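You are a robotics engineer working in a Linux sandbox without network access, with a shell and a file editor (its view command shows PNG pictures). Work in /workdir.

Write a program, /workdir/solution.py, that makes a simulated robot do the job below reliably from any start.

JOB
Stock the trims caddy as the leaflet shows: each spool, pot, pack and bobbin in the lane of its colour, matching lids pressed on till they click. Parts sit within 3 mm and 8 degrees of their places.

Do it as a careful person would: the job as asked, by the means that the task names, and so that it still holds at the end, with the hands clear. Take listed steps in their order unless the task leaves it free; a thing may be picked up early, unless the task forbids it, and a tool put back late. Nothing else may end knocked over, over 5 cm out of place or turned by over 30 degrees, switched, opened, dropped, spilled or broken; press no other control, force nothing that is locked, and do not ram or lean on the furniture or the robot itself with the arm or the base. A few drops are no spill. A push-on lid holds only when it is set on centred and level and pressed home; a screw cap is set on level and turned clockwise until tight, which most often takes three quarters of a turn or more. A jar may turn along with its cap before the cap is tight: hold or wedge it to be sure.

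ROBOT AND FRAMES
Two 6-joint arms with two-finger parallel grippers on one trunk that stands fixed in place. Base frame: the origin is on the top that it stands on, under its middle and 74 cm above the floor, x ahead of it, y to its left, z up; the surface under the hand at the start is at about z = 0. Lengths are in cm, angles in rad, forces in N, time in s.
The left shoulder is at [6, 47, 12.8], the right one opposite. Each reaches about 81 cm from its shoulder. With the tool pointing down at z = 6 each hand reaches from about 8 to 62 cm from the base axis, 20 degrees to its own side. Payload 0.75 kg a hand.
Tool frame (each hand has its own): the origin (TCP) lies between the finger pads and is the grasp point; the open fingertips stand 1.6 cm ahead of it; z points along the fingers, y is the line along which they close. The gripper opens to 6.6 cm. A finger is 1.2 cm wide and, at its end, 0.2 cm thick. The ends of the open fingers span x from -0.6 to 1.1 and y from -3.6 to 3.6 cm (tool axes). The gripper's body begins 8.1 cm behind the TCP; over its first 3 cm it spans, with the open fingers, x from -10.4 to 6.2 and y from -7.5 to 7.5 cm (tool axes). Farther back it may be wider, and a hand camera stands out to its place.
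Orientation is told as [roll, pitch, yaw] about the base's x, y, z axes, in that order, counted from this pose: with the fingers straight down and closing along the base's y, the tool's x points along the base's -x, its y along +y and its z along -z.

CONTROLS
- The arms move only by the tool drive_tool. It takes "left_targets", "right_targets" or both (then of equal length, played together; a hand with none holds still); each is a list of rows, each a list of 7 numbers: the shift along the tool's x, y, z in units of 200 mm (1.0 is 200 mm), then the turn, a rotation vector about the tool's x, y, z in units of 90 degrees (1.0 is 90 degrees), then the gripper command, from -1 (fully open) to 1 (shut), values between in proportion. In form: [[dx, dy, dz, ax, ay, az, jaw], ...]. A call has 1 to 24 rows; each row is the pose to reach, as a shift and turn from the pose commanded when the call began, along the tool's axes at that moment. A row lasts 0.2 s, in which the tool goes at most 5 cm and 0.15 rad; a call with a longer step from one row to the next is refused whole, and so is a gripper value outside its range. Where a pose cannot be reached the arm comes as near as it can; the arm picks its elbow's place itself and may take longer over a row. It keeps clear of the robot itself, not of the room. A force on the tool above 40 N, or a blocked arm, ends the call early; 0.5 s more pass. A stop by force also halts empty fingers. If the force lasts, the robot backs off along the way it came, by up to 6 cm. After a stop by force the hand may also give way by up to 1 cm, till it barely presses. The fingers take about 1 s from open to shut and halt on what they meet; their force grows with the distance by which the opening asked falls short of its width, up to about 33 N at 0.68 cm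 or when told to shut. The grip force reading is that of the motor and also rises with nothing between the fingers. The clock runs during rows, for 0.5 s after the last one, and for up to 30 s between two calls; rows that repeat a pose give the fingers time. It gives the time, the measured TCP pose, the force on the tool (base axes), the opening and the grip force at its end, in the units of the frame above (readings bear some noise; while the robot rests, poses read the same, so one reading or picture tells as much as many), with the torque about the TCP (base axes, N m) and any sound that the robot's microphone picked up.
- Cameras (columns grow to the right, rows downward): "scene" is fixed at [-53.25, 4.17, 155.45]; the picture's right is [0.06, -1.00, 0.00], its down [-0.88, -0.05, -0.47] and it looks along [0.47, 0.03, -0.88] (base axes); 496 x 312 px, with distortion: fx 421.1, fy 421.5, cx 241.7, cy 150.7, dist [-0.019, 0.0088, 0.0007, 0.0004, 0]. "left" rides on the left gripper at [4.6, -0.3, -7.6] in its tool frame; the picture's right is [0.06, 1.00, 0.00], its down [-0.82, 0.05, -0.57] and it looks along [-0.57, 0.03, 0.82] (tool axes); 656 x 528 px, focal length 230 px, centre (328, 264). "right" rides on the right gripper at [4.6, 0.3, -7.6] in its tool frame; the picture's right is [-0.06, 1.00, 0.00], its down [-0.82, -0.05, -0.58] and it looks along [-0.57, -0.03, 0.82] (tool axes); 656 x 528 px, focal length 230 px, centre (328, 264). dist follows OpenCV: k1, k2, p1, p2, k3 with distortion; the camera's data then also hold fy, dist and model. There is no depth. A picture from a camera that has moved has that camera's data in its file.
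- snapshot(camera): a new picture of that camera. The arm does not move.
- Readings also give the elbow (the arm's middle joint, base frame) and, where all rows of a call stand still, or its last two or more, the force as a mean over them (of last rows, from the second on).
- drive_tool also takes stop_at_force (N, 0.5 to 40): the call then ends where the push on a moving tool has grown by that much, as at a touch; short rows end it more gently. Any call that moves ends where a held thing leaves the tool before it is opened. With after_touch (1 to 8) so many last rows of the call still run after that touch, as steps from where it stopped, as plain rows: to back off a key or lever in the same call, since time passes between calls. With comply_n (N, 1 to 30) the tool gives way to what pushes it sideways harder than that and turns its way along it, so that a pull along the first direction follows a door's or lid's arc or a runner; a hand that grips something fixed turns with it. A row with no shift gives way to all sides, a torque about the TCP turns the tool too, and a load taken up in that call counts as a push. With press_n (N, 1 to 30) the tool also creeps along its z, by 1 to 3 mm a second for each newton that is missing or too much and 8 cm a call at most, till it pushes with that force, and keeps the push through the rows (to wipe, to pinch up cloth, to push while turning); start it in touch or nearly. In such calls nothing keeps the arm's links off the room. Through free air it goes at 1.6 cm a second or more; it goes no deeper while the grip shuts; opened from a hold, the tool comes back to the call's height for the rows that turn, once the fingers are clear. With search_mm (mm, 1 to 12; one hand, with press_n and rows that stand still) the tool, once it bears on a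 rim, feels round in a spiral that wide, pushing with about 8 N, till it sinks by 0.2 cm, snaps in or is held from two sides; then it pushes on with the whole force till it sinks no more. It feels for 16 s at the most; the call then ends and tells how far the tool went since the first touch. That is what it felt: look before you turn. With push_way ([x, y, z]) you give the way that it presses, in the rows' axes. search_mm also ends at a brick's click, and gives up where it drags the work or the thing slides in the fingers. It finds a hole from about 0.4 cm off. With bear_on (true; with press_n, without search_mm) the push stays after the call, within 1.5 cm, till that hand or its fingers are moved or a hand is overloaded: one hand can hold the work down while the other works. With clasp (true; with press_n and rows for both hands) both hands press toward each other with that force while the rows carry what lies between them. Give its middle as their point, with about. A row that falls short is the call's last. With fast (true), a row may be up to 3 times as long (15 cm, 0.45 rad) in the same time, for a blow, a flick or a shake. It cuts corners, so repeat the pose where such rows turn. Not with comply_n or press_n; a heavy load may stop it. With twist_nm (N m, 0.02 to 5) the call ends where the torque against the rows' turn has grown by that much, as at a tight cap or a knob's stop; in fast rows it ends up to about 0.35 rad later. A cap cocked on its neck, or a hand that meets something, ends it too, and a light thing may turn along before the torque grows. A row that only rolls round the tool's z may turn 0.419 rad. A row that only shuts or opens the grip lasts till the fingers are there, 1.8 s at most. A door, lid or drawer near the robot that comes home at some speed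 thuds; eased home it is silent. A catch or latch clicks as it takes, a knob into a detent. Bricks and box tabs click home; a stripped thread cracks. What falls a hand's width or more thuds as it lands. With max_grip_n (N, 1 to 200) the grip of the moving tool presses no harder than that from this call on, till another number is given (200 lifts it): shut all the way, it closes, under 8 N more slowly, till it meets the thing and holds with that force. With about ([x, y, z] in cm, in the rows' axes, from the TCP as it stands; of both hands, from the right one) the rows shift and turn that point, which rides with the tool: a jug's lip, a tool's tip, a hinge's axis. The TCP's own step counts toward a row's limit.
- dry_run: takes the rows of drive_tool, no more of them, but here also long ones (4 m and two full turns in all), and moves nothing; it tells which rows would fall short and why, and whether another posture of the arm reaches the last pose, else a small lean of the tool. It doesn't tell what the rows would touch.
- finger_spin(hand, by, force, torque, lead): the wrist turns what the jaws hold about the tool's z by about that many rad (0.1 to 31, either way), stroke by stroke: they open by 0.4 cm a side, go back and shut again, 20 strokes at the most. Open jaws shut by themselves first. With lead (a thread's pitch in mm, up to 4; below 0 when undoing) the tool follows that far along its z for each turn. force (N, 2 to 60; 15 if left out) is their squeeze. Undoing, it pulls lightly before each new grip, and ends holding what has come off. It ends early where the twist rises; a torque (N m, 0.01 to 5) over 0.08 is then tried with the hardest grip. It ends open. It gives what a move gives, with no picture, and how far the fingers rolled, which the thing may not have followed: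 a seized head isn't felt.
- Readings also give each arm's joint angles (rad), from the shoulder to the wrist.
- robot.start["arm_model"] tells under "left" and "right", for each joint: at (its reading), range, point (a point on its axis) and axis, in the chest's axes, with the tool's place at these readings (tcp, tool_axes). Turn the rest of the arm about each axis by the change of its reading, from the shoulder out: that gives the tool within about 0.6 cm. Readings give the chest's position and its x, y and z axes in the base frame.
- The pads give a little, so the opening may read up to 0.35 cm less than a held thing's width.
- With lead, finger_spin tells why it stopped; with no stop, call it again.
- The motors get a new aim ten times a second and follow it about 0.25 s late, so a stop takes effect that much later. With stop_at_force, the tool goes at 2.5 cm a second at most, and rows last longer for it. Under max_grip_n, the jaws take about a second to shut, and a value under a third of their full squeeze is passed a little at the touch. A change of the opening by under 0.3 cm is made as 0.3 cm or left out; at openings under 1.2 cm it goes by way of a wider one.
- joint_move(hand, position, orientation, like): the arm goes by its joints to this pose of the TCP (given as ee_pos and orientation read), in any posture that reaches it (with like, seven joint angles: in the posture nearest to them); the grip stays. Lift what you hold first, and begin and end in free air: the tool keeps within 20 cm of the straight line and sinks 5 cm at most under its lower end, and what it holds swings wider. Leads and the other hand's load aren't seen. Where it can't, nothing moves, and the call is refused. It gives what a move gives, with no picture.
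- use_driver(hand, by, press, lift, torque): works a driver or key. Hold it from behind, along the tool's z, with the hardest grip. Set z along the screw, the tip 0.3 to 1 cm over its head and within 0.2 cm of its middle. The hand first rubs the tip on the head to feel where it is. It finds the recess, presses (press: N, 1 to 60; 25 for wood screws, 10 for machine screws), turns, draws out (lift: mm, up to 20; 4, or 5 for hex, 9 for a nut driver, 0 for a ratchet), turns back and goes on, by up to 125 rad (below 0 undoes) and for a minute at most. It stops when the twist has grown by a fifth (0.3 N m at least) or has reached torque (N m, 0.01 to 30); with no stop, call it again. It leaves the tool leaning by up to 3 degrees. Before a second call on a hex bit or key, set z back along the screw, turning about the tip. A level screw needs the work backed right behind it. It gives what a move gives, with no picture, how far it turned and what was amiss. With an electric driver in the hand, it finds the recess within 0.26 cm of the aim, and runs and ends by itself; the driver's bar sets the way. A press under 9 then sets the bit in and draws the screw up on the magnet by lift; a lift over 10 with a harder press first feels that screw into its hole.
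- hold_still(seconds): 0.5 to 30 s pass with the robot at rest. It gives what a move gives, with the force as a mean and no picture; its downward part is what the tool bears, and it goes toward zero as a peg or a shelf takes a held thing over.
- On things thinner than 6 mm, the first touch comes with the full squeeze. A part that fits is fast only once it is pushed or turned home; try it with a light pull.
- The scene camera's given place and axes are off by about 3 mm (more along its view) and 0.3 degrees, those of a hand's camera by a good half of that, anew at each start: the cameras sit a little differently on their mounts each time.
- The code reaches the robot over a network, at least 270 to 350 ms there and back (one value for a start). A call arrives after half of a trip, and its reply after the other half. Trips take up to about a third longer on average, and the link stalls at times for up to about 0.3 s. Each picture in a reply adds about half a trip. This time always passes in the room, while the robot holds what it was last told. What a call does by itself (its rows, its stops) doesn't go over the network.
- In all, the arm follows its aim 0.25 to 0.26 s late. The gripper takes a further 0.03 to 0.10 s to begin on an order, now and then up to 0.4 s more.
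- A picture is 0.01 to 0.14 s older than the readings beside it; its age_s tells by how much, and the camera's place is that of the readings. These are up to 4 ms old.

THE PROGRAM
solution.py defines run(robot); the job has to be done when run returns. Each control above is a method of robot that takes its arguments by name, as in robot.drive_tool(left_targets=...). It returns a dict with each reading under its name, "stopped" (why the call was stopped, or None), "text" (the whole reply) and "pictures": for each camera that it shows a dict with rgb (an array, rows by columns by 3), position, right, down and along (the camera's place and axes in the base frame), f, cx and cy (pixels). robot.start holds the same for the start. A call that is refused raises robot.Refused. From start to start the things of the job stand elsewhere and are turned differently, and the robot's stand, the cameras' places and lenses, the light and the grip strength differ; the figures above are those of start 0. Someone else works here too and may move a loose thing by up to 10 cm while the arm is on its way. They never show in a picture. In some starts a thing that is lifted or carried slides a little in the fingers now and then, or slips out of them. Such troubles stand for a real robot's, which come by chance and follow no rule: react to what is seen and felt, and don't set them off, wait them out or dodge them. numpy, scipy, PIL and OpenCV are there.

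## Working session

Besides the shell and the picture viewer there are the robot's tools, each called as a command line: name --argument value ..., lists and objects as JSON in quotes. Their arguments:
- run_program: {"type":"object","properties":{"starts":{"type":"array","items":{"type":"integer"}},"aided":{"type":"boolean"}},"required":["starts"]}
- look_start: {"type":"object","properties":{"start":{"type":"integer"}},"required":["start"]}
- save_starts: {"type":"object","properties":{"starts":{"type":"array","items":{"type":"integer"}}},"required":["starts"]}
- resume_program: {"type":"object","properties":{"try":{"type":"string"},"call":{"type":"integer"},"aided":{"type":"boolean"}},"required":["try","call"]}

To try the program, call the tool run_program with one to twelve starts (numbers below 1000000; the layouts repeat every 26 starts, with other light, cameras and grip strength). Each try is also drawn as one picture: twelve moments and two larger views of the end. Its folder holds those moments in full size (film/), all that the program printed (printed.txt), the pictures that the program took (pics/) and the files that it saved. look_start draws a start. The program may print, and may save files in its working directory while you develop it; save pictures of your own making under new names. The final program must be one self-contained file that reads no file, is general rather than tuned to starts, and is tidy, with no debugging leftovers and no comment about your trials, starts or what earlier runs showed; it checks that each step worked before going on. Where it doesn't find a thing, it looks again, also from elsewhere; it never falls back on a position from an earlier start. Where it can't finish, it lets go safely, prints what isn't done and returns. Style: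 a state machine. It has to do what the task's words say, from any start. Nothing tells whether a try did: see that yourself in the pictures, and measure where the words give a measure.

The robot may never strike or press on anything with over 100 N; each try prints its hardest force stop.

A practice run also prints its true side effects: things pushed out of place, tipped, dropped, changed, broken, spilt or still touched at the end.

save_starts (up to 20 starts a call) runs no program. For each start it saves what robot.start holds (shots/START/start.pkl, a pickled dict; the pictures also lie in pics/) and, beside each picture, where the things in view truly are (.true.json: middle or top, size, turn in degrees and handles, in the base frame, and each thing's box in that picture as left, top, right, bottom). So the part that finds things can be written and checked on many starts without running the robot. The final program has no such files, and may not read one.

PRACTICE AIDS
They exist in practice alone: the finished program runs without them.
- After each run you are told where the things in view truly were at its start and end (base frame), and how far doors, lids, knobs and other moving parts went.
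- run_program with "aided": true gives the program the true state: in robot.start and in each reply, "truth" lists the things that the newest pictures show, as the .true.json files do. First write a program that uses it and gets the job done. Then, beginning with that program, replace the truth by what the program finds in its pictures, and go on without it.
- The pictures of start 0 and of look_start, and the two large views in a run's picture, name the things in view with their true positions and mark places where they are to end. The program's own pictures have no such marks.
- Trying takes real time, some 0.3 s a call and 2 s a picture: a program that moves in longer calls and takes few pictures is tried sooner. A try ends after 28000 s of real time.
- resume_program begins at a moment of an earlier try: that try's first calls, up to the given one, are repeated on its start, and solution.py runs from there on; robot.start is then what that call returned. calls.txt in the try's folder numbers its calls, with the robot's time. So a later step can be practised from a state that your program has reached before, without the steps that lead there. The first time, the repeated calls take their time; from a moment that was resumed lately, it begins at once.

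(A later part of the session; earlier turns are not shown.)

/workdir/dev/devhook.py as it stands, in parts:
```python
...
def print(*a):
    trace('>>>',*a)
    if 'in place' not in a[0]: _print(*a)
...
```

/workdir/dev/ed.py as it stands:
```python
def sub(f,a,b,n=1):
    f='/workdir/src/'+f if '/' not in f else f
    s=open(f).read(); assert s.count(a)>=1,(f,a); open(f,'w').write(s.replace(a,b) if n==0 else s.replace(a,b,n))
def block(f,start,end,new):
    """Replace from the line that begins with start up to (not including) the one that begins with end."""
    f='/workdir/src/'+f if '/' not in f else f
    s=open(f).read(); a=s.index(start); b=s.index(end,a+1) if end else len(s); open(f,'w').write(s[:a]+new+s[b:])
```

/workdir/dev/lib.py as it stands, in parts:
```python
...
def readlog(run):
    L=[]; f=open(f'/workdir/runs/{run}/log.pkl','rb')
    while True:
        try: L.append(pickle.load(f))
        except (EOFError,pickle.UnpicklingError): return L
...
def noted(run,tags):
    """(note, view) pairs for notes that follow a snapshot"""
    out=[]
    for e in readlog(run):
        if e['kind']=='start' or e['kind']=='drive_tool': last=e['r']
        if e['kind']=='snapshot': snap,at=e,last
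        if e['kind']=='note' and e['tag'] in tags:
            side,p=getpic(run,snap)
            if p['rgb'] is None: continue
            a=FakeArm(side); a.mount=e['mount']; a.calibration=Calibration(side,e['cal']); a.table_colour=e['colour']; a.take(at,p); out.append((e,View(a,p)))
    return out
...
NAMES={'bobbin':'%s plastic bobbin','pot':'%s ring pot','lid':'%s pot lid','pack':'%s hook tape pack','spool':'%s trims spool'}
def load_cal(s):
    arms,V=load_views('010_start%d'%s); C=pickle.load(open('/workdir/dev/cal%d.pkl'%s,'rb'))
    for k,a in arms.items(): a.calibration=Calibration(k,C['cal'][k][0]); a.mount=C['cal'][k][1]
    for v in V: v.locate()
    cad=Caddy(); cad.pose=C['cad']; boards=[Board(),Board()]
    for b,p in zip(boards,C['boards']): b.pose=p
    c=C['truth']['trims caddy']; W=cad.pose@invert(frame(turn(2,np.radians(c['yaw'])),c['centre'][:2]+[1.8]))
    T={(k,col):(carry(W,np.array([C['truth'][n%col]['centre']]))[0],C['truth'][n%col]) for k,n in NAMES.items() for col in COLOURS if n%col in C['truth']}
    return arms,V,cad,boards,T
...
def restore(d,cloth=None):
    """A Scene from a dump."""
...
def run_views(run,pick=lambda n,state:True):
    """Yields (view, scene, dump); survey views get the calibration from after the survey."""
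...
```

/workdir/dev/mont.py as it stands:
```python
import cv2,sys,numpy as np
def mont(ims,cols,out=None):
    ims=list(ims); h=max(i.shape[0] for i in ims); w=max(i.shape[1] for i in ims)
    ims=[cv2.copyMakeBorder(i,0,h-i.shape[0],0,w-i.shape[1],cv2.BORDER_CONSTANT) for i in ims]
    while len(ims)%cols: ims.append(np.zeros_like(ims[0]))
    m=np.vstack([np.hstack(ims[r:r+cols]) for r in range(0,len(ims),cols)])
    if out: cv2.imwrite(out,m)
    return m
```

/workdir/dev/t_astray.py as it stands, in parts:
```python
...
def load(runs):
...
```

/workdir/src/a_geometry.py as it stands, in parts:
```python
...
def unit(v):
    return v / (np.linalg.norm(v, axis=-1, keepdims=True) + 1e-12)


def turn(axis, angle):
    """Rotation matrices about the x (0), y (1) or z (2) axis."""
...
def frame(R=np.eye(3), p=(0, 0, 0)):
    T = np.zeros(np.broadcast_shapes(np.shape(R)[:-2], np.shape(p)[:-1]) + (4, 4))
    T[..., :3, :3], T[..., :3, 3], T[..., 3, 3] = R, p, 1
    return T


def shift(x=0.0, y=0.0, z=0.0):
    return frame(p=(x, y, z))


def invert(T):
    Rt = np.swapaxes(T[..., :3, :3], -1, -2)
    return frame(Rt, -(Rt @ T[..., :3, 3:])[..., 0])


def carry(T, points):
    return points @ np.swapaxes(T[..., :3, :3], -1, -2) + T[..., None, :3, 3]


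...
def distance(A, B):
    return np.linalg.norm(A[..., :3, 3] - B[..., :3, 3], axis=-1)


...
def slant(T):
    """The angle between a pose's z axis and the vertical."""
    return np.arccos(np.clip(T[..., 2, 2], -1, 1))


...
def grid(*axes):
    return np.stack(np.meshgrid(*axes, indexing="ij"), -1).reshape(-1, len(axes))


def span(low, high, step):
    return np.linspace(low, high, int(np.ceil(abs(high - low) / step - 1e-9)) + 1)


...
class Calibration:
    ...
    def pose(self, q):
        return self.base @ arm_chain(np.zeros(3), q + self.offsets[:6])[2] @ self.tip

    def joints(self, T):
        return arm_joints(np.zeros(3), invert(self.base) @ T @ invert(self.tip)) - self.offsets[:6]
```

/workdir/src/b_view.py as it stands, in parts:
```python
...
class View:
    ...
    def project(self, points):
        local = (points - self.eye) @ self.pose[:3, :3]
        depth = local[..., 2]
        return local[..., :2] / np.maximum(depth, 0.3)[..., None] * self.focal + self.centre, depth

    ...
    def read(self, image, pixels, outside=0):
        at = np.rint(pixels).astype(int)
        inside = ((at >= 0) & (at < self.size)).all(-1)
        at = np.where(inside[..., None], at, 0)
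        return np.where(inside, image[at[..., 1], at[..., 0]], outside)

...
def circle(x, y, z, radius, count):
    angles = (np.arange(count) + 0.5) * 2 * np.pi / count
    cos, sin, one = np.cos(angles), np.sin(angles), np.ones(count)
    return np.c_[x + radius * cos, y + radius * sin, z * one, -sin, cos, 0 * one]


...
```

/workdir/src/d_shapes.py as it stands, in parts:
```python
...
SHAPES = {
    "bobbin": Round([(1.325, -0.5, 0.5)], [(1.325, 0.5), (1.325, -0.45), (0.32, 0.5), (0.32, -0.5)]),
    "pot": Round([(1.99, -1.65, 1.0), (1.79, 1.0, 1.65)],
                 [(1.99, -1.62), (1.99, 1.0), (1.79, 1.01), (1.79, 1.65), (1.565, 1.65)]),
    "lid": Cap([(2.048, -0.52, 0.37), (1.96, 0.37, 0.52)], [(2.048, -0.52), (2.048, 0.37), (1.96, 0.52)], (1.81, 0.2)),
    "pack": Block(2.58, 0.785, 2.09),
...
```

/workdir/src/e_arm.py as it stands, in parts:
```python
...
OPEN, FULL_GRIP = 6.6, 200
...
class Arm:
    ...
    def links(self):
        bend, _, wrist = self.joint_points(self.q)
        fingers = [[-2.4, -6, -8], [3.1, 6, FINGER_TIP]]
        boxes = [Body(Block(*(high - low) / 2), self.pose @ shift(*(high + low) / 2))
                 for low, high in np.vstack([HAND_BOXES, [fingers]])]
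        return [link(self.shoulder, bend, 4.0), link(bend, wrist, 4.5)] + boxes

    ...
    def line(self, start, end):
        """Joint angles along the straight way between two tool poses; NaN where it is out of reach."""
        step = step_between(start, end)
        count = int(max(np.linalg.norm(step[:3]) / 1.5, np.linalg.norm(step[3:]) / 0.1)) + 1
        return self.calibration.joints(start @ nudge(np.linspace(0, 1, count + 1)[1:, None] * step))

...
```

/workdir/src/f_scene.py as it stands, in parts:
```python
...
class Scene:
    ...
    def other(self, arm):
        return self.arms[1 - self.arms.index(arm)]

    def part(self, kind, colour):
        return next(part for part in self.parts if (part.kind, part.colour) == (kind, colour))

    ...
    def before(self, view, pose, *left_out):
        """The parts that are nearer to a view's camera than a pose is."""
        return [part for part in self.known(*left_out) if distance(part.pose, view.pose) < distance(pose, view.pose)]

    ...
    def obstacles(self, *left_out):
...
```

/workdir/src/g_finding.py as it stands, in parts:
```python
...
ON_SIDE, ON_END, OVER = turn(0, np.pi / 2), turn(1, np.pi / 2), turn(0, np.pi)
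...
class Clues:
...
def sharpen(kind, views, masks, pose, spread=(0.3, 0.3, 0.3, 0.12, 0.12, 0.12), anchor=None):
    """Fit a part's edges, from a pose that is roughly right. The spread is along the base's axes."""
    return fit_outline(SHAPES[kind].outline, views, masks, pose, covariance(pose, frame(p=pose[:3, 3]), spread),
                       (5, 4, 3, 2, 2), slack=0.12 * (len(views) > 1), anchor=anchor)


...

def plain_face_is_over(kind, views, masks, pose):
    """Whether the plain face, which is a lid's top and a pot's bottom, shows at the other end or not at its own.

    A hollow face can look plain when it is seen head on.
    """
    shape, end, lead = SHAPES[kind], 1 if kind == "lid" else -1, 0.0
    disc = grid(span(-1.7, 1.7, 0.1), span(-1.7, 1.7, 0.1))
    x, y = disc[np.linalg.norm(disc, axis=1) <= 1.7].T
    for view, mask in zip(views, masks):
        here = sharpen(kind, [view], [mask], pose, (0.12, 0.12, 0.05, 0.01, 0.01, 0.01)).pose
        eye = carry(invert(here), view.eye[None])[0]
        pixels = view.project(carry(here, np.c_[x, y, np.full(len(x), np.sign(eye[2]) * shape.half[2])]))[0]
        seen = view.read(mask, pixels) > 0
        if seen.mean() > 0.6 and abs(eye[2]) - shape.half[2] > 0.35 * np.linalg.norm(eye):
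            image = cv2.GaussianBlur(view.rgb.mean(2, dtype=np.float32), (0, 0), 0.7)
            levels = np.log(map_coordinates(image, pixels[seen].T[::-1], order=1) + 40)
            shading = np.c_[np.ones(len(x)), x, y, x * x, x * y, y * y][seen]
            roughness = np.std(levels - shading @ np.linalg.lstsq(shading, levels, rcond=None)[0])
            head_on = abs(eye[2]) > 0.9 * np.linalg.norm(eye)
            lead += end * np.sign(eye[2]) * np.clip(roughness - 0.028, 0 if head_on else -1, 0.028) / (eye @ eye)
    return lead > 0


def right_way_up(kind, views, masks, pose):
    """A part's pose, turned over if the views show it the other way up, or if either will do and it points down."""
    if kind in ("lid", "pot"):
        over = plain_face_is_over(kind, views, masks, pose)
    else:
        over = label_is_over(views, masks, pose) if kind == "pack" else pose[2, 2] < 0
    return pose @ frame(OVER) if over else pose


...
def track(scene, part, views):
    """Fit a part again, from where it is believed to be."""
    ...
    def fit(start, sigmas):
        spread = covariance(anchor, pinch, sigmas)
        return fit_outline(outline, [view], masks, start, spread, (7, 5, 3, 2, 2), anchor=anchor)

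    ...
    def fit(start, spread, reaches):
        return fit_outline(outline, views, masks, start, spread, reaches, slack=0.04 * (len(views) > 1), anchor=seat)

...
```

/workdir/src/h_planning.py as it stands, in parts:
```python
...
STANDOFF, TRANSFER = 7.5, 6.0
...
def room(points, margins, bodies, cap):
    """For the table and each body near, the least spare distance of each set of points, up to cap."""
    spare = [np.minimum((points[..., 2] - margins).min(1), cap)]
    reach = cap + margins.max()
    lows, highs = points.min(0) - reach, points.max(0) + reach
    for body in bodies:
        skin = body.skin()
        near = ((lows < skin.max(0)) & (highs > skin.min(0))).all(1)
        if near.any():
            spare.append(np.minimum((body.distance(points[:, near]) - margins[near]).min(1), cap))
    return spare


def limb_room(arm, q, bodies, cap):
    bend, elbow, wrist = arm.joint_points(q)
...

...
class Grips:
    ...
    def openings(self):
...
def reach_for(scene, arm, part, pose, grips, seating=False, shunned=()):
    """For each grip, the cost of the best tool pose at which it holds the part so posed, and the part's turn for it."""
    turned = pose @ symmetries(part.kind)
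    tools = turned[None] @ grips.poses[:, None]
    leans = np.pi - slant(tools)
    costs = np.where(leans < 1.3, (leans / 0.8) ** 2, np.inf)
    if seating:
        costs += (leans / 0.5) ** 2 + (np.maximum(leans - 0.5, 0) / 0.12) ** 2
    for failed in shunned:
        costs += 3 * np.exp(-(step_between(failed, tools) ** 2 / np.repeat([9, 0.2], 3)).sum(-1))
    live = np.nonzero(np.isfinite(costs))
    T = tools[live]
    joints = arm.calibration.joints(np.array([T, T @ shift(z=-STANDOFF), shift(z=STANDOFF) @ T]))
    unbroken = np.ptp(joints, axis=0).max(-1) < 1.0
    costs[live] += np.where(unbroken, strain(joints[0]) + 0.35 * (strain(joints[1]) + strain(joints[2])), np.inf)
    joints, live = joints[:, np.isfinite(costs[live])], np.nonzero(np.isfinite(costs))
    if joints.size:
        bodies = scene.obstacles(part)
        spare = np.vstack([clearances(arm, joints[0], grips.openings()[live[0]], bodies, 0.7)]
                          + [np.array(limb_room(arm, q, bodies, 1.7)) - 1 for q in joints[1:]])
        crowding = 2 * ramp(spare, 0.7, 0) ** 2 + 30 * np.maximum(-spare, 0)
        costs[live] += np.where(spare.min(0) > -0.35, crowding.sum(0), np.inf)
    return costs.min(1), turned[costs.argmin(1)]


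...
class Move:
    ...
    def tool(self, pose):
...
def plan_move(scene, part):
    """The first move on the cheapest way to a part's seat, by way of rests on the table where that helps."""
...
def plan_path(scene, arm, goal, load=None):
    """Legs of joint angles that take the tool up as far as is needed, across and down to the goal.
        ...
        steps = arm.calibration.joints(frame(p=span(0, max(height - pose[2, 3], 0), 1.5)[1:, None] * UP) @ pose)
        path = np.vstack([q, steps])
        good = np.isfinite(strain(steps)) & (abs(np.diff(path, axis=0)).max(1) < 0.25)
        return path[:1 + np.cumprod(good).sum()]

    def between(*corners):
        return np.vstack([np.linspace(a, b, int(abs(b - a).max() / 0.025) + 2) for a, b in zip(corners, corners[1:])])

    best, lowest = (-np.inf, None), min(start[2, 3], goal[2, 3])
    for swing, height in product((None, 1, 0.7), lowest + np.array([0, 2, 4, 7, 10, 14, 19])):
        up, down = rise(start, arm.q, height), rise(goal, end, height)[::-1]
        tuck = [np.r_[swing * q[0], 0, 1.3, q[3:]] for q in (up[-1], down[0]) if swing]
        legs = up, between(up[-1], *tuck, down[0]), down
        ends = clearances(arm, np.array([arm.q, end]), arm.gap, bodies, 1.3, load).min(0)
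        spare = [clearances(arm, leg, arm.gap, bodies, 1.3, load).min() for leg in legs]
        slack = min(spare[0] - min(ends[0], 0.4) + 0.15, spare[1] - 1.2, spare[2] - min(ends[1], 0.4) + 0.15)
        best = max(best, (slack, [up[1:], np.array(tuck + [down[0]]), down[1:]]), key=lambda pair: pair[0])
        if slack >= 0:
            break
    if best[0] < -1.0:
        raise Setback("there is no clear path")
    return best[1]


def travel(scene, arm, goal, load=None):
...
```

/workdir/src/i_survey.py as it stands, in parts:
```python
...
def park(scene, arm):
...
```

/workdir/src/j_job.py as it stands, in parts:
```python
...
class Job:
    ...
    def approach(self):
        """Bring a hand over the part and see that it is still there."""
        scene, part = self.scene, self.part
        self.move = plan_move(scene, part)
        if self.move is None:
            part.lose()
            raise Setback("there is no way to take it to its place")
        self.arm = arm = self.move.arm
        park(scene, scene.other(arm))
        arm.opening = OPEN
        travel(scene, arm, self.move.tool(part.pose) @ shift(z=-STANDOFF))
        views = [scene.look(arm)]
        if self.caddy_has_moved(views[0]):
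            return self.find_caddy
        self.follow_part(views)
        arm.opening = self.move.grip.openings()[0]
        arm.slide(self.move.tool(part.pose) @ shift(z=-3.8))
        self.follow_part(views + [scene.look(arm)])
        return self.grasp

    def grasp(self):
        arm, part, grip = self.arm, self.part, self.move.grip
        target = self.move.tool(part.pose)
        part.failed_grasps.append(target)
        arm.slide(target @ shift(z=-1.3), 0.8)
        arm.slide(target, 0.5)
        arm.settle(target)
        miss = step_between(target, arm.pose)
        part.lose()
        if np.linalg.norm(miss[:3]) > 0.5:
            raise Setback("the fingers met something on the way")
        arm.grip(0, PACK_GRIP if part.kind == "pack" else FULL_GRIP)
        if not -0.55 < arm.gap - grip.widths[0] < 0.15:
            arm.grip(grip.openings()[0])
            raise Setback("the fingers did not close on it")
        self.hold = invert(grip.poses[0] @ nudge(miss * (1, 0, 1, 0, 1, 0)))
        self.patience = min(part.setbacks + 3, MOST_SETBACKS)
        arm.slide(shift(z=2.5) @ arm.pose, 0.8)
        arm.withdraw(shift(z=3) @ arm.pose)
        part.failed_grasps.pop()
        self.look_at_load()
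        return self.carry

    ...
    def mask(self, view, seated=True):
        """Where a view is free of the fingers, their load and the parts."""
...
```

```bash
cd /workdir && sed -n 426,443p runs/023_start61/trace.txt; cat dev/t_path.py
```

```text
[409 796s] approach white pack true at [33.6, 43.5, 1.4]|84
   plan left cost 5.8 lean 16 grip [-0.   -1.12  1.72] 70 rest (array([42., 36.,  3.]), 0)
   Caddy #411 0.00/0 [0. 0. 0. 0. 0. 0.]
   track #411 0.93/110 [ 0.1 -0.5  0.3 -0.   0.2 -0.4]
   track #413 0.93/223 [-0.1 -0.4 -0.1  0.7 -0.  -0.3]
[413 806s] grasp  
      slide #415 z 2.77 [0.9 2.1 1.8] [-0.1  3.   8.5] gap 6.59
      slide #416 z 2.77 [1.2 1.8 1. ] [-0.9  3.5 12.6] gap 6.59
   held #420 0.73/89 [-0.3  0.6 -2.8 -9.1 -0.2  0.9] true at [33.2, 42.8, 6.7]|97
[420 818s] carry  
   held #422 0.71/89 [-0.1  0.3 -0.  -0.3 -0.2  0.3] true at [48.3, 45.4, 4.8]|93
   Caddy #422 0.00/0 [0. 0. 0. 0. 0. 0.]
[422 822s] set_down  
      slide #424 z 2.28 [ 1.1 -1.6  4.8] [-1.2 -0.6  8.8] gap 5.14
[427 833s] choose  true at [48.6, 45.3, 0.8]|90
[427 833s] approach white pack true at [48.6, 45.3, 0.8]|90
   plan left cost 3.7 lean 30 grip [-0.   -0.98  1.9 ] 60 rest (array([ 32., -22.,   3.]), 0)
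>>> white pack: there is no clear path
exec(open('/workdir/dev/lib.py').read())
run=sys.argv[1]; n=int(sys.argv[2]); L=readlog(run); cloth=next((e['cloth'] for e in L if e.get('tag')=='cloth'),None)
d=[e for e in L if e.get('tag')=='state' and e['state']=='carry' and e['n']==n][0]; sc=restore(d,cloth); arm=sc.arms[d['arm']=='left']; part=sc.parts[d['part']]; hold=d['hold']
grip=Grips(invert(hold)[None],np.array([2.65]),np.zeros(1))
costs,turned=reach_for(sc,arm,part,sc.caddy.pose@part.seat,grip,True); goal=shift(z=STANDOFF)@turned[0]@grip.poses[0]
print(costs,arm.q,arm.calibration.joints(goal),arm.pose[:3,3],goal[:3,3],sc.other(arm).pose[:3,3])
_c=clearances
def clearances(*a,**k):
    r=_c(*a,**k); print(len(a[1]),r.min().round(2),np.unravel_index(r.argmin(),r.shape),r.shape); return r
try: plan_path(sc,arm,goal,carry(hold,part.shape.skin))
except Setback as e: print(e)
```

```bash
cd /workdir && cat > /tmp/p1.py <<'EOF'
exec(open('/workdir/dev/lib.py').read())
for run,n in (('023_start61',427),('023_start61',428),('023_start73',318)):
    L=readlog(run); cloth=next(e['cloth'] for e in L if e.get('tag')=='cloth')
    d=next(e for e in L if e.get('tag')=='state' and e['state']=='approach' and e['n']==n); sc=restore(d,cloth); p=sc.parts[d['part']]
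    m=plan_move(sc,p); arm=m.arm; goal=m.tool(p.pose)@shift(z=-STANDOFF)
    print(run,n,p.name,p.pose[:3,3],'arm at',arm.pose[:3,3],arm.q,'gap',arm.gap,'goal',goal[:3,3],arm.calibration.joints(goal),'other',sc.other(arm).pose[:3,3])
    bodies=sc.obstacles()+sc.other(arm).links()
    for nm,q in(('start',arm.q),('end',arm.calibration.joints(goal))):
        for b in bodies:
            c=clearances(arm,q[None],arm.gap,[b],1.3).min()
            if c<1.29: print('   ',nm,getattr(b,'name',type(b).__name__),round(c,2))
    _c=clearances
    def clearances(a,q,*k):
        r=_c(a,q,*k); print('      ',len(q),r.min().round(2),end=''); return r
    try: plan_path(sc,arm,goal); print('ok')
    except Setback as s: print(s)
    clearances=_c
EOF
python /tmp/p1.py
```

```text
023_start61 427 white pack [48.12 45.84  0.79] arm at [50.83 46.03  7.05] [-0.04  0.5   1.4   0.01  1.37 -0.02] gap 6.51 goal [53.77 45.84  8.26] [-0.04  0.92  0.69  0.01  2.01 -0.04] other [ 33.19 -41.79  21.28]
    end Body -0.09
       2 -0.09       1 1.3       30 -0.09       1 -0.09       2 -0.09       3 1.3       29 -0.09       2 -0.09       2 -0.09       4 1.3       31 -0.09       3 -0.09       2 -0.09       6 1.3       28 -0.09       3 -0.09       2 -0.09       8 1.3       25 -0.09       3 -0.09       2 -0.09       11 1.3       21 -0.09       3 -0.09       2 -0.09       14 1.3       19 -0.09       3 -0.09       2 -0.09       1 1.3       87 -0.09       1 -0.09       2 -0.09       3 1.3       85 -0.09       2 -0.09       2 -0.09       4 1.3       84 -0.09       3 -0.09       2 -0.09       6 1.3       80 -0.09       3 -0.09       2 -0.09       8 1.3       76 -0.09       3 -0.09       2 -0.09       11 1.3       71 -0.09       3 -0.09       2 -0.09       14 1.3       67 -0.09       3 -0.09       2 -0.09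       1 1.3       87 -0.09       1 -0.09       2 -0.09       3 1.3       85 -0.09       2 -0.09       2 -0.09       4 1.3       84 -0.09       3 -0.09       2 -0.09       6 1.3       80 -0.09       3 -0.09       2 -0.09       8 1.3       76 -0.09       3 -0.09       2 -0.09       11 1.3       71 -0.09       3 -0.09       2 -0.09       14 1.3       67 -0.09       3 -0.09there is no clear path
023_start61 428 white pack [48.12 45.84  0.79] arm at [51.35 46.21 10.54] [-0.03  0.49  1.31  0.01  1.48 -0.02] gap 6.51 goal [53.77 45.84  8.26] [-0.04  0.92  0.69  0.01  2.01 -0.04] other [ 33.19 -41.79  21.28]
    end Body -0.09
       2 -0.09       1 1.3       26 -0.09       1 -0.09       2 -0.09       1 1.3       29 -0.09       3 -0.09       2 -0.09       3 1.3       28 -0.09       3 -0.09       2 -0.09       5 1.3       25 -0.09       3 -0.09       2 -0.09       7 1.3       22 -0.09       3 -0.09       2 -0.09       9 1.3       19 -0.09       3 -0.09       2 -0.09       13 1.3       16 -0.09       3 -0.09       2 -0.09       1 1.3       82 -0.09       1 -0.09       2 -0.09       1 1.3       84 -0.09       3 -0.09       2 -0.09       3 1.3       82 -0.09       3 -0.09       2 -0.09       5 1.3       79 -0.09       3 -0.09       2 -0.09       7 1.3       75 -0.09       3 -0.09       2 -0.09       9 1.3       69 -0.09       3 -0.09       2 -0.09       13 1.3       68 -0.09       3 -0.09       2 -0.09       1 1.3       82 -0.09       1 -0.09       2 -0.09       1 1.3       84 -0.09       3 -0.09       2 -0.09       3 1.3       82 -0.09       3 -0.09       2 -0.09       5 1.3       79 -0.09       3 -0.09       2 -0.09       7 1.3       75 -0.09       3 -0.09       2 -0.09       9 1.3       69 -0.09       3 -0.09       2 -0.09       13 1.3       68 -0.09       3 -0.09there is no clear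 path
023_start73 318 black lid [19.7   0.99  5.67] arm at [19.21  1.22 18.03] [ 1.42  0.6   0.88 -0.29  1.76  1.87] gap 6.57 goal [14.98 -2.1  11.6 ] [ 1.64  0.19  1.93 -0.93  0.84  1.64] other [33.12 41.9  21.24]
    end Body -0.74
       2 -0.74       1 1.3       43 -0.74       1 -0.74       2 -0.74       1 1.3       42 -0.74       3 -0.74       2 -0.74       1 1.3       41 -0.74       4 -0.74       2 -0.74       2 1.3       39 -0.74       6 -0.74       2 -0.74       4 1.3       43 -0.75       8 -0.74       2 -0.74       6 1.3       48 -0.89       11 -0.74       2 -0.74       6 1.3       45 -0.9       14 -0.74       2 -0.74       1 1.3       91 -1.07       1 -0.74       2 -0.74       1 1.3       88 -0.92       3 -0.74       2 -0.74       1 1.3       85 -0.92       4 -0.74       2 -0.74       2 1.3       82 -0.92       6 -0.74       2 -0.74       4 1.3       82 -0.92       8 -0.74       2 -0.74       6 1.3       87 -0.9       11 -0.74       2 -0.74       6 1.3       82 -0.74       14 -0.74       2 -0.74       1 1.3       91 -0.74       1 -0.74       2 -0.74       1 1.3       88 -0.74       3 -0.74       2 -0.74       1 1.3       85 -0.74       4 -0.74       2 -0.74       2 1.3       82 -0.74       6 -0.74       2 -0.74       4 1.3       84 -0.74       8 -0.74       2 -0.74       6 1.3       94 -0.74       11 -0.74       2 -0.74       6 1.3       95 -0.74       14 -0.74there is no clear path
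```

```bash
cd /workdir && cat > dev/t_flip2.py <<'EOF'
exec(open('/workdir/dev/lib.py').read())
import collections; OUT=[]
def rough(kind,view,mask,pose):
    shape=SHAPES[kind]; disc=grid(span(-1.7,1.7,0.1),span(-1.7,1.7,0.1)); x,y=disc[np.linalg.norm(disc,axis=1)<=1.7].T
    here=sharpen(kind,[view],[mask],pose,(0.12,0.12,0.05,0.01,0.01,0.01)).pose; eye=carry(invert(here),view.eye[None])[0]
    pixels=view.project(carry(here,np.c_[x,y,np.full(len(x),np.sign(eye[2])*shape.half[2])]))[0]; seen=view.read(mask,pixels)>0
    if seen.mean()>0.6 and abs(eye[2])-shape.half[2]>0.35*np.linalg.norm(eye):
        image=cv2.GaussianBlur(view.rgb.mean(2,dtype=np.float32),(0,0),0.7); lv=np.log(map_coordinates(image,pixels[seen].T[::-1],order=1)+40)
        A=np.c_[np.ones(len(x)),x,y,x*x,x*y,y*y][seen]; r=np.std(lv-A@np.linalg.lstsq(A,lv,rcond=None)[0])
        return r,np.linalg.norm(eye),np.degrees(np.arccos(abs(unit(eye)[2]))),np.sign(eye[2]),view.n
for run in sys.argv[2:]:
    L=readlog(run); want=set(); grp={}; g=0; truth={}; at={}
    for e in L:
        if e.get('tag')=='state': g+=1; st=e['state']; part=e['part']
        if e['kind']=='snapshot':
            for t in e['r'].get('truth') or []: truth[t['name']]=t
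            at[e['n']]=dict(truth); grp[e['n']]=g
            if st=='approach' and part is not None and 3<=part<9: want.add(e['n'])
    G=collections.defaultdict(list)
    for v,sc,d in run_views(run,lambda n,s:n in want):
        G[grp[v.n]].append(v); V=G[grp[v.n]]; p=v.part
        if p.pose is None: continue
        f=track(sc,p,V)
        if f.support<.3 or distance(f.pose,p.pose)>1.5: continue
        t=at[v.n][NAMES[p.kind]%p.colour]; masks=[w.mask(sc.before(w,f.pose,p)) for w in V]
        if abs(t['tilt']-90)<12: continue
        s=np.degrees(slant(f.pose)); P=f.pose@frame(OVER) if abs(s-t['tilt'])>abs(180-s-t['tilt']) else f.pose
        a=sharpen(p.kind,V,masks,P); b=sharpen(p.kind,V,masks,P@frame(OVER))
        OUT.append(dict(run=run,n=v.n,kind=p.kind,colour=p.colour,tilt=t['tilt'],right=a.support,wrong=b.support,rough=[r for r in (rough(p.kind,w,m,a.pose) for w,m in zip(V,masks)) if r],rough_wrong=[r for r in (rough(p.kind,w,m,b.pose) for w,m in zip(V,masks)) if r]))
pickle.dump(OUT,open(sys.argv[1],'wb'))
EOF
R=$(ls runs | grep -E '^(019|020|021|022|023)'); A=$(echo $R | tr ' ' '\n' | awk 'NR%2==0' | xargs); B=$(echo $R | tr ' ' '\n' | awk 'NR%2==1' | xargs); (python dev/t_flip2.py /tmp/fa.pkl $A > /tmp/fa.txt 2>&1 &); python dev/t_flip2.py /tmp/fb.pkl $B; sleep 15; cat /tmp/fa.txt; cat > /tmp/an.py <<'EOF'
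import pickle,numpy as np,collections
O=pickle.load(open('/tmp/fa.pkl','rb'))+pickle.load(open('/tmp/fb.pkl','rb'))
D=collections.defaultdict(list)
for o in O: D[o['kind'],o['tilt']>90,o['colour']].append(o)
for k in sorted(D):
    a=np.array([o['right']-o['wrong'] for o in D[k]]); r=np.array([o['rough'][-1][0] for o in D[k] if o['rough']])
    print(k,len(a),'dsupport',np.percentile(a,[0,5,25,50,100]).round(2),'rough',np.percentile(r,[0,5,50,95,100]).round(3) if len(r) else '')
for o in O:
    if o['kind']=='lid' and (o['tilt']>90 or o['right']-o['wrong']<.05 or any(r[0]>.022 for r in o['rough'])): print(o['run'],o['n'],o['colour'],o['tilt'],'%.2f %.2f'%(o['right'],o['wrong']),[(round(float(r[0]),3),round(r[1]),round(r[2])) for r in o['rough']],[round(float(r[0]),3) for r in o['rough_wrong']])
EOF
python /tmp/an.py
```

```text
('lid', False, 'black') 84 dsupport [0.18 0.22 0.25 0.28 0.43] rough [0.005 0.007 0.011 0.024 0.03 ]
('lid', False, 'pink') 66 dsupport [0.21 0.22 0.27 0.3  0.39] rough [0.003 0.004 0.009 0.018 0.02 ]
('lid', False, 'white') 66 dsupport [0.21 0.22 0.27 0.3  0.36] rough [0.003 0.005 0.008 0.014 0.017]
('lid', True, 'black') 8 dsupport [-0.01 -0.01 -0.    0.04  0.1 ] rough [0.069 0.07  0.087 0.115 0.117]
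('lid', True, 'pink') 14 dsupport [0.02 0.02 0.1  0.12 0.16] rough [0.039 0.04  0.048 0.141 0.149]
('lid', True, 'white') 20 dsupport [-0.06 -0.01  0.07  0.12  0.19] rough [0.023 0.024 0.039 0.054 0.056]
('pot', False, 'black') 72 dsupport [-0.28 -0.19 -0.13  0.    0.23] rough [0.181 0.201 0.269 0.318 0.35 ]
('pot', False, 'pink') 70 dsupport [-0.06  0.01  0.05  0.08  0.22] rough [0.12  0.134 0.186 0.231 0.239]
('pot', False, 'white') 70 dsupport [-0.14 -0.1  -0.05 -0.    0.21] rough [0.105 0.117 0.161 0.207 0.221]
('pot', True, 'pink') 2 dsupport [0.05 0.05 0.05 0.06 0.07] rough 
020_start34 264 black 0 0.73 0.47 [(0.018, 17, 15), (0.03, 14, 19)] [0.018, 0.031]
020_start45 268 black 0 0.67 0.45 [(0.008, 17, 18), (0.024, 14, 20)] [0.009, 0.026]
020_start51 247 black 0 0.76 0.42 [(0.011, 17, 13), (0.03, 13, 19)] [0.011, 0.029]
021_start39 529 white 180 0.76 0.63 [(0.04, 17, 12)] [0.044]
021_start39 531 white 180 0.77 0.61 [(0.04, 17, 13), (0.053, 13, 18)] [0.043, 0.054]
022_start54 383 black 180 0.64 0.64 [(0.073, 17, 10)] [0.091]
022_start54 385 black 180 0.64 0.63 [(0.074, 17, 10), (0.069, 13, 6)] [0.092, 0.094]
022_start54 458 pink 180 0.74 0.62 [(0.052, 17, 25)] [0.057]
022_start54 460 pink 180 0.75 0.63 [(0.052, 17, 26), (0.041, 14, 29)] [0.057, 0.06]
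022_start54 478 pink 180 0.69 0.68 [(0.138, 17, 63)] [0.132]
022_start54 480 pink 180 0.67 0.66 [(0.139, 17, 63), (0.149, 14, 65)] [0.133]
022_start54 512 pink 180 0.76 0.63 [(0.051, 17, 15)] [0.045]
022_start54 514 pink 180 0.73 0.59 [(0.05, 17, 15), (0.052, 14, 11)] [0.034, 0.059]
022_start54 583 white 124 0.52 0.58 [] []
022_start54 585 white 124 0.54 0.55 [] []
022_start54 615 white 180 0.79 0.62 [(0.044, 17, 15)] [0.046]
022_start54 617 white 180 0.80 0.61 [(0.044, 17, 15), (0.042, 13, 10)] [0.046, 0.046]
022_start60 354 black 130 0.58 0.50 [] []
022_start60 356 black 130 0.58 0.49 [] []
022_start60 430 pink 180 0.71 0.59 [(0.042, 16, 15)] [0.023]
022_start60 432 pink 180 0.68 0.58 [(0.042, 16, 15), (0.039, 13, 8)] [0.023, 0.026]
022_start60 507 white 165 0.70 0.62 [(0.024, 17, 15)] [0.026]
022_start60 509 white 165 0.77 0.63 [(0.039, 16, 13)] [0.049]
022_start60 511 white 165 0.73 0.63 [(0.023, 17, 15)] [0.026]
022_start60 513 white 165 0.78 0.63 [(0.039, 17, 14)] [0.044]
022_start60 515 white 165 0.73 0.67 [(0.027, 17, 13)] [0.029]
022_start60 517 white 165 0.68 0.62 [(0.039, 17, 13)] [0.052]
022_start60 519 white 165 0.75 0.69 [(0.024, 17, 13)] [0.027]
022_start60 521 white 165 0.75 0.63 [(0.044, 17, 14)] [0.05]
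023_start73 239 black 0 0.80 0.44 [(0.01, 17, 13), (0.03, 13, 19)] [0.01, 0.035]
023_start73 380 black 180 0.68 0.69 [(0.109, 17, 58)] [0.115]
023_start73 382 black 180 0.66 0.67 [(0.109, 17, 58), (0.117, 13, 65)] [0.115]
019_start21 221 black 0 0.63 0.44 [(0.01, 17, 10), (0.028, 14, 14)] [0.01, 0.027]
021_start28 739 pink 180 0.70 0.59 [(0.043, 17, 14)] [0.022]
021_start28 741 pink 180 0.71 0.60 [(0.043, 17, 14), (0.046, 14, 18)] [0.022, 0.031]
021_start57 342 black 180 0.80 0.72 [(0.083, 18, 16)] [0.089]
021_start57 344 black 180 0.80 0.71 [(0.083, 18, 16), (0.091, 14, 21)] [0.088, 0.093]
021_start57 599 pink 180 0.78 0.64 [(0.045, 17, 17)] [0.046]
021_start57 601 pink 180 0.76 0.64 [(0.045, 17, 17), (0.041, 14, 21)] [0.046, 0.041]
021_start57 645 white 180 0.80 0.66 [(0.053, 17, 16)] [0.031]
021_start57 647 white 180 0.78 0.64 [(0.053, 17, 16), (0.051, 14, 19)] [0.032, 0.043]
022_start58 441 pink 180 0.73 0.61 [(0.061, 17, 13)] [0.021]
022_start58 443 pink 180 0.72 0.56 [(0.063, 17, 14), (0.069, 13, 11)] [0.022, 0.026]
022_start58 518 white 180 0.79 0.61 [(0.05, 16, 24)] [0.05]
022_start58 520 white 180 0.79 0.60 [(0.05, 16, 24), (0.056, 13, 29)] [0.05, 0.06]
022_start58 537 white 180 0.70 0.59 [(0.037, 16, 15)] [0.038]
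022_start58 539 white 180 0.71 0.60 [(0.037, 16, 14), (0.034, 13, 11)] [0.038, 0.035]
023_start59 296 black 0 0.82 0.44 [(0.016, 17, 14), (0.023, 13, 19)] [0.016, 0.023]
```

```bash
cd /workdir && cat > dev/t_flip3.py <<'EOF'
exec(open('/workdir/dev/lib.py').read())
import collections; OUT=[]
def measures(kind,view,mask,pose):
    shape=SHAPES[kind]; disc=grid(span(-1.7,1.7,0.1),span(-1.7,1.7,0.1)); x,y=disc[np.linalg.norm(disc,axis=1)<=1.7].T
    eye=carry(invert(pose),view.eye[None])[0]; end=1 if kind=='lid' else -1
    hollow=eye[2]*end<0; plain=pose@frame(OVER) if hollow else pose
    a,b=(sharpen(kind,[view],[mask],P,(0.12,0.12,0.05,0.01,0.01,0.01)) for P in(plain,plain@frame(OVER)))
    here=max(a,b,key=lambda f:f.support).pose; eye=carry(invert(here),view.eye[None])[0]
    pixels=view.project(carry(here,np.c_[x,y,np.full(len(x),np.sign(eye[2])*shape.half[2])]))[0]; seen=view.read(mask,pixels)>0
    if seen.mean()>0.6 and abs(eye[2])-shape.half[2]>0.35*np.linalg.norm(eye):
        image=cv2.GaussianBlur(view.rgb.mean(2,dtype=np.float32),(0,0),0.7); lv=np.log(map_coordinates(image,pixels[seen].T[::-1],order=1)+40)
        A=np.c_[np.ones(len(x)),x,y,x*x,x*y,y*y][seen]; r=np.std(lv-A@np.linalg.lstsq(A,lv,rcond=None)[0])
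        return dict(hollow=bool(hollow),r=r,gain=a.support-b.support,best=max(a.support,b.support),d=np.linalg.norm(eye),ang=np.degrees(np.arccos(abs(unit(eye)[2]))),n=view.n)
for run in sys.argv[2:]:
    L=readlog(run); truth={}; at={}; want=set()
    for e in L:
        if e.get('tag')=='state': st=e['state']; part=e['part']
        if e['kind']=='snapshot':
            for t in e['r'].get('truth') or []: truth[t['name']]=t
            at[e['n']]=dict(truth)
            if st in('seek','inspect','press') or (st in('approach','release') and 6<=part<9) or (st=='survey' and e['n']<36): want.add(e['n'])
    for v,sc,d in run_views(run,lambda n,s:n in want):
        c=at[v.n]['trims caddy']; W=sc.caddy.pose@invert(frame(turn(2,np.radians(c['yaw'])),c['centre'][:2]+[1.8]))
        for p in sc.parts[6:9]:
            t=v.truth.get(NAMES['lid']%p.colour)
            if not t: continue
            X=carry(W,np.array([t['centre']]))[0]
            if p.pose is not None and np.linalg.norm(p.pose[:3,3]-X)<1.2:
                s=np.degrees(slant(p.pose)); P=p.pose@frame(OVER) if abs(s-t['tilt'])>abs(180-s-t['tilt']) else p.pose
                if abs(t['tilt']-90)<10: continue
            elif t['tilt']<3 or t['tilt']>177: P=frame(np.eye(3) if t['tilt']<3 else OVER,X)
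            else: continue
            if distance(P,v.pose)>36: continue
            mask=v.mask(sc.before(v,P,p,sc.part('pot',p.colour) if X[2]>4 else p))
            f=sharpen('lid',[v],[mask],P)
            if f.support<.4 or distance(f.pose,P)>.8: continue
            m=measures('lid',v,mask,f.pose)
            if m: OUT.append(dict(m,run=run,colour=p.colour,state=d['state'],z=X[2]))
pickle.dump(OUT,open(sys.argv[1],'wb'))
EOF
R=$(ls runs | grep -E '^(020|021|022|023)'); A=$(echo $R | tr ' ' '\n' | awk 'NR%2==0' | xargs); B=$(echo $R | tr ' ' '\n' | awk 'NR%2==1' | xargs); (python dev/t_flip3.py /tmp/fa.pkl $A > /tmp/fa.txt 2>&1 &); python dev/t_flip3.py /tmp/fb.pkl $B; sleep 25; cat /tmp/fa.txt; cat > /tmp/an.py <<'EOF'
import pickle,numpy as np,cv2
O=pickle.load(open('/tmp/fa.pkl','rb'))+pickle.load(open('/tmp/fb.pkl','rb'))
im=np.full((800,1500,3),255,np.uint8)
for o in O:
    col=int(o['d']>19)+int(o['d']>26); row=int(o['ang']>40)
    x=int(col*500+250+o['gain']*550); y=int(row*400+390-min(o['r'],.095)*4000)
    cv2.circle(im,(x,y),3 if o['hollow'] else 2,(0,0,255) if o['hollow'] else {'black':(0,0,0),'pink':(200,100,200),'white':(0,160,0)}[o['colour']],-1)
for c in range(3):
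    for g in(0,.12): cv2.line(im,(int(c*500+250+g*550),0),(int(c*500+250+g*550),800),(200,200,200))
    cv2.line(im,(c*500,0),(c*500,800),(0,0,0))
for r in range(2): cv2.line(im,(0,r*400+390-112),(1500,r*400+390-112),(200,200,200)); cv2.line(im,(0,r*400),(1500,r*400),(0,0,0))
cv2.imwrite('/workdir/v/a.png',im); print(len(O))
EOF
python /tmp/an.py
```

```text
1866
```

View /workdir/v/a.png

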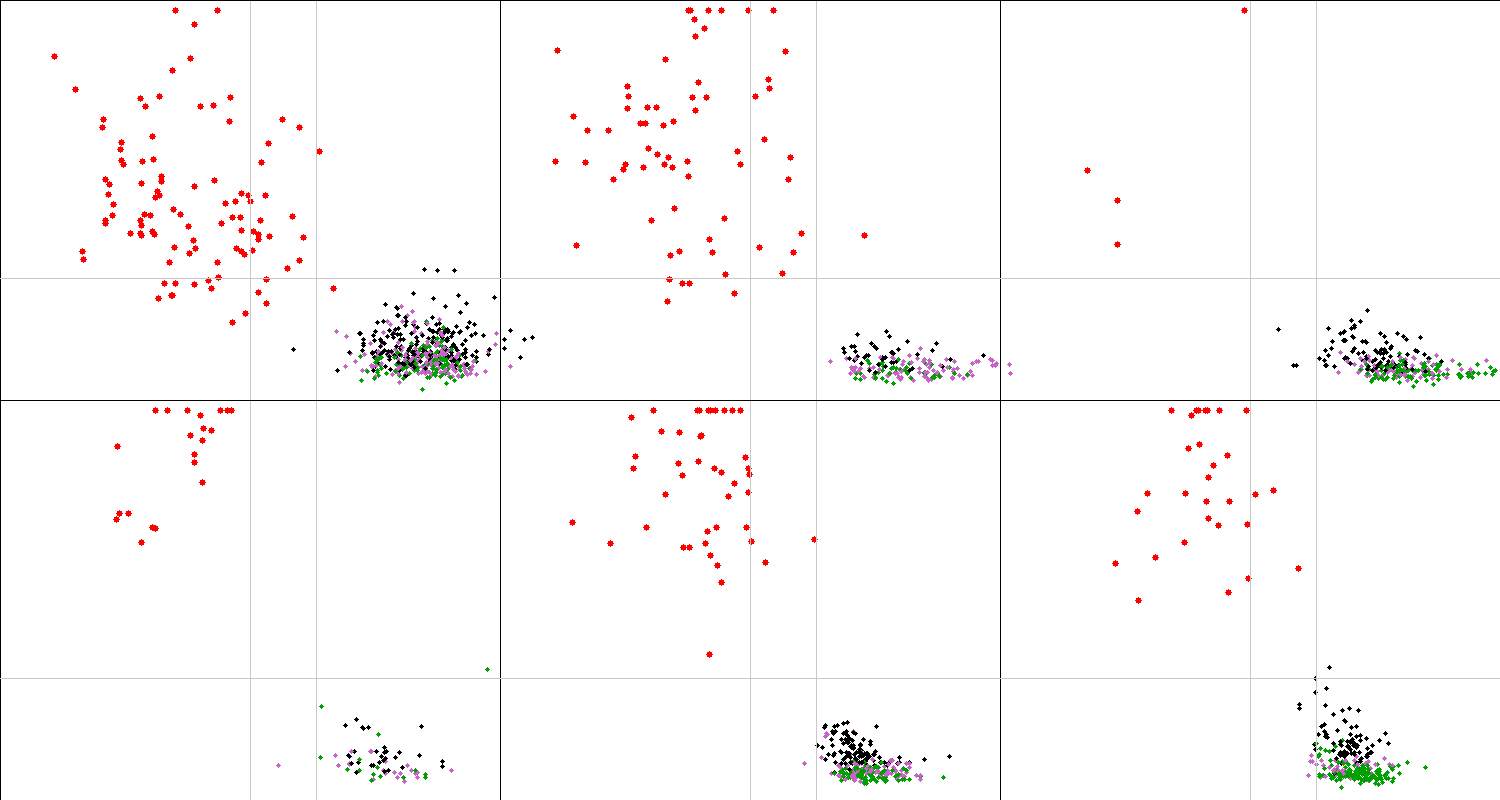

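```bash
cd /workdir && python - <<'EOF'
exec(open('dev/ed.py').read())
block('g_finding.py','def plain_face_is_over','def right_way_up','''def plain_face_is_over(kind, views, masks, pose):
    """Whether the plain face, which is a lid's top and a pot's bottom, shows at the other end or not at its own.

    The hollow face is more uneven in shade, and on a lid it shows the inner rims.
    """
    half, end, lead = SHAPES[kind].half[2], 1 if kind == "lid" else -1, 0.0
    disc = grid(span(-1.7, 1.7, 0.1), span(-1.7, 1.7, 0.1))
    x, y = disc[np.linalg.norm(disc, axis=1) <= 1.7].T
    for view, mask in zip(views, masks):
        facing = end * np.sign((view.eye - pose[:3, 3]) @ pose[:3, 2])
        plain, hollow = (sharpen(kind, [view], [mask], start, (0.12, 0.12, 0.05, 0.01, 0.01, 0.01))
                         for start in (pose, pose @ frame(OVER))[::1 if facing > 0 else -1])
        here = max(plain, hollow, key=lambda fit: fit.support).pose
        eye = carry(invert(here), view.eye[None])[0]
        pixels = view.project(carry(here, np.c_[x, y, np.full(len(x), np.sign(eye[2]) * half)]))[0]
        seen = view.read(mask, pixels) > 0
        if seen.mean() > 0.6 and abs(eye[2]) - half > 0.35 * np.linalg.norm(eye):
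            image = cv2.GaussianBlur(view.rgb.mean(2, dtype=np.float32), (0, 0), 0.7)
            levels = np.log(map_coordinates(image, pixels[seen].T[::-1], order=1) + 40)
            shading = np.c_[np.ones(len(x)), x, y, x * x, x * y, y * y][seen]
            roughness = np.std(levels - shading @ np.linalg.lstsq(shading, levels, rcond=None)[0])
            limit = 0.011 + 0.19 * (plain.support - hollow.support) if kind == "lid" else 0.045
            lead += facing * np.clip(roughness - limit, -0.03, 0.03) / (eye @ eye)
    return lead > 0


''')
sub('h_planning.py','''        spare = np.vstack([clearances(arm, joints[0], grips.openings()[live[0]], bodies, 0.7)]
                          + [np.array(limb_room(arm, q, bodies, 1.7)) - 1 for q in joints[1:]])
''','''        spare = np.vstack([clearances(arm, q, grips.openings()[live[0]], bodies, 0.7) for q in joints[:2]]
                          + [np.array(limb_room(arm, q, bodies, 1.7)) - 1 for q in joints[1:]])
''')
sub('h_planning.py','''    best, lowest = (-np.inf, None), min(start[2, 3], goal[2, 3])
''','''    best, lowest = (-np.inf, None), min(start[2, 3], goal[2, 3])
    ends = clearances(arm, np.array([arm.q, end]), arm.gap, bodies, 1.3, load).min(0)
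''')
sub('h_planning.py','''        ends = clearances(arm, np.array([arm.q, end]), arm.gap, bodies, 1.3, load).min(0)
        spare = [''','''        spare = [''')
sub('h_planning.py','''    if best[0] < -1.0:
''','''    if best[0] < np.clip(ends.min(), -0.4, 0.3) - 1.3:
''')
sub('j_job.py','''        park(scene, scene.other(arm))
        arm.opening = OPEN
        travel(scene, arm, self.move.tool(part.pose) @ shift(z=-STANDOFF))
''','''        part.failed_grasps.append(self.move.tool(part.pose))
        park(scene, scene.other(arm))
        arm.opening = OPEN
        travel(scene, arm, self.move.tool(part.pose) @ shift(z=-STANDOFF))
''')
sub('j_job.py','''        target = self.move.tool(part.pose)
        part.failed_grasps.append(target)
''','''        target = self.move.tool(part.pose)
''')
EOF
python /tmp/p1.py 2>&1 | cut -c1-260; cat dev/t_plan.py; sed -n 1,200p dev/t_astray.py
```

```text
023_start61 427 white pack [48.12 45.84  0.79] arm at [50.83 46.03  7.05] [-0.04  0.5   1.4   0.01  1.37 -0.02] gap 6.51 goal [52.77 45.84  8.26] [-0.04  0.85  0.81  0.01  1.96 -0.04] other [ 33.19 -41.79  21.28]
    end Body 0.91
       2 0.91       1 1.3       25 0.91       1 0.91       3 1.3       25 0.91       2 0.91       4 1.3       25 0.91       3 0.91       6 1.3       25 0.91       4 0.91       8 1.3       21 0.91       4 0.91       11 1.3       18 0.91       4 0.91       14 1.
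023_start61 428 white pack [48.12 45.84  0.79] arm at [51.35 46.21 10.54] [-0.03  0.49  1.31  0.01  1.48 -0.02] gap 6.51 goal [52.77 45.84  8.26] [-0.04  0.85  0.81  0.01  1.96 -0.04] other [ 33.19 -41.79  21.28]
    end Body 0.91
       2 0.91       1 1.3       21 0.91       1 0.91       1 1.3       24 0.91       3 0.91       3 1.3       25 0.91       4 0.91       5 1.3       22 0.91       4 0.91       7 1.3       18 0.91       4 0.91       9 1.3       16 0.91       4 0.91       13 1.3
023_start73 318 black lid [19.7   0.99  5.67] arm at [19.21  1.22 18.03] [ 1.42  0.6   0.88 -0.29  1.76  1.87] gap 6.57 goal [25.95 -2.08 10.01] [ 0.8   0.69  1.28  1.01  1.59 -2.09] other [33.12 41.9  21.24]
       2 1.3       1 1.3       160 1.26       1 1.3ok
exec(open('/workdir/dev/lib.py').read())
for s in map(int,sys.argv[1:]):
    sc,vs,T=load_scene(s)
    for p,P in zip(sc.parts,pickle.load(open('dev/parts%d.pkl'%s,'rb'))['poses']): p.pose=P
    out=[]; t0=time.time()
    for p in sc.parts:
        txt=p.name[0]+p.kind[:3]+' '
        for k in range(4):
            t=time.time(); m=plan_move(sc,p)
            if m is None: txt+='NONE'; break
            G=m.tool(p.pose); dest=sc.caddy.pose@p.seat if m.rest is None else m.rest
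            c,D=reach_for(sc,m.arm,p,dest,m.grip,m.rest is None); H=D[0]@m.grip.poses[0]
            txt+='%s%.0f(%d>%d%s)'%(m.arm.side[0].upper(),m.cost,180-np.degrees(slant(G)),180-np.degrees(slant(H)),'' if m.rest is None else ' at %d,%d|%d'%(*dest[:2,3],np.degrees(slant(dest))))
            a=m.arm; home=a.q
            try:
                plan_path(sc,a,G@shift(z=-STANDOFF)); a.q=a.calibration.joints(shift(z=4)@G); p.pose=None; a.gap=m.grip.widths[0]
                plan_path(sc,a,shift(z=STANDOFF)@H,carry(invert(m.grip.poses[0]),p.shape.skin))
            except Setback as e: txt+='!%s'%e
            a.q=home; a.gap=OPEN; p.pose=dest
            if m.rest is None: break
        if k or m is None or m.cost>10 or '!' in txt: out.append(txt)
    print(s,round(time.time()-t0),'s','; '.join(out))
exec(open('/workdir/dev/t_cases.py').read().split("if __name__")[0])
import multiprocessing as mp
def steady(sc,views):
    out=[]
    for v in views:
        if np.linalg.norm(v.eye-sc.caddy.pose[:3,3])>36: continue
        f=sc.caddy.sight(v,v.mask(sc.known()),sc.caddy.pose,.25)
        if f.support>.3 and f.count>60: out.append(v.moved(sc.caddy.pose@invert(f.pose)))
    return out
def load(runs):
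    out=[]
    for g,sc in cases(runs):
        if g['state']!='seek': continue
        cl=next((e['cloth'] for e in readlog_cached(g['run']) if e.get('tag')=='cloth'),None); sc.cloth=Heap.__new__(Heap); sc.cloth.__dict__.update(cl)
        p=sc.parts[g['dump']['part']]; X,t=g['T'][p.name]
        if np.linalg.norm(X-(sc.caddy.pose@p.seat)[:3,3])<.3: continue
        if np.median([np.linalg.norm(v.eye-X) for v in g['views']])>30: continue
        for q in sc.parts:
            if q is not p and q.pose is not None and q.name in g['T'] and np.linalg.norm(g['T'][q.name][0]-q.pose[:3,3])>1.2: q.pose=None; q.seated=False
        out.append((g,sc,p,X,t))
    return out
def one(i):
    g,sc,p,X,t=CASES[i]; p.pose=None; p.searches=1; t0=time.time(); V=steady(sc,g['views']); seated=is_seated(sc,p,V)
    S=[]; _id=identify
    def idf(*a):
        r=_id(*a); r and r[0] is p and S.append((round(r[1].support,2),round(r[1].count),len(best_clues(a[2],a[3],6)))); return r
    globals()['identify']=idf
    try: exec(os.environ.get('CALL',"rummage(sc,p,V); find(sc,g['views'],X[0]+np.array([-13,14]),X[1]+np.array([-14,13]))"))
    finally: globals()['identify']=_id
    s='%s %d %s tilt %d'%(g['run'][-2:]+g['run'][2],g['n'],p.name,t['tilt'])+' SEATED'*int(seated)
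    if p.pose is None: return False,s+' MISS'
    e=p.pose[:3,3]-X; k=np.degrees(slant(p.pose)); tt=t['tilt']
    if p.kind in('bobbin','spool'): k,tt=min(k,180-k),min(tt,180-tt)
    ok=np.linalg.norm(e)<.55 and abs(k-tt)<9 and not seated
    return ok,s+' -> %d err %s sup %s plan %s'%(k,e.round(1),'%.2f/%d/%d'%max(S,default=(0,0,0)),(lambda m:m and '%.0f %s'%(m.cost,'seat' if m.rest is None else round(np.degrees(slant(m.rest)))))(plan_move(sc,p)) if os.environ.get('PLAN') else '')+(' BAD' if not ok else '')
if __name__=='__main__':
    CASES=load([a for a in sys.argv[1:] if a[0]=='0']); kinds=[a for a in sys.argv[1:] if a in KINDS]; CASES=[c for c in CASES if not kinds or c[2].kind in kinds]
    with mp.get_context('fork').Pool(2) as P: R=P.map(one,range(len(CASES)),1)
    for ok,s in R:
        if not ok or 'all' in sys.argv: print(s)
    print(sum(r[0] for r in R),'of',len(R))
```

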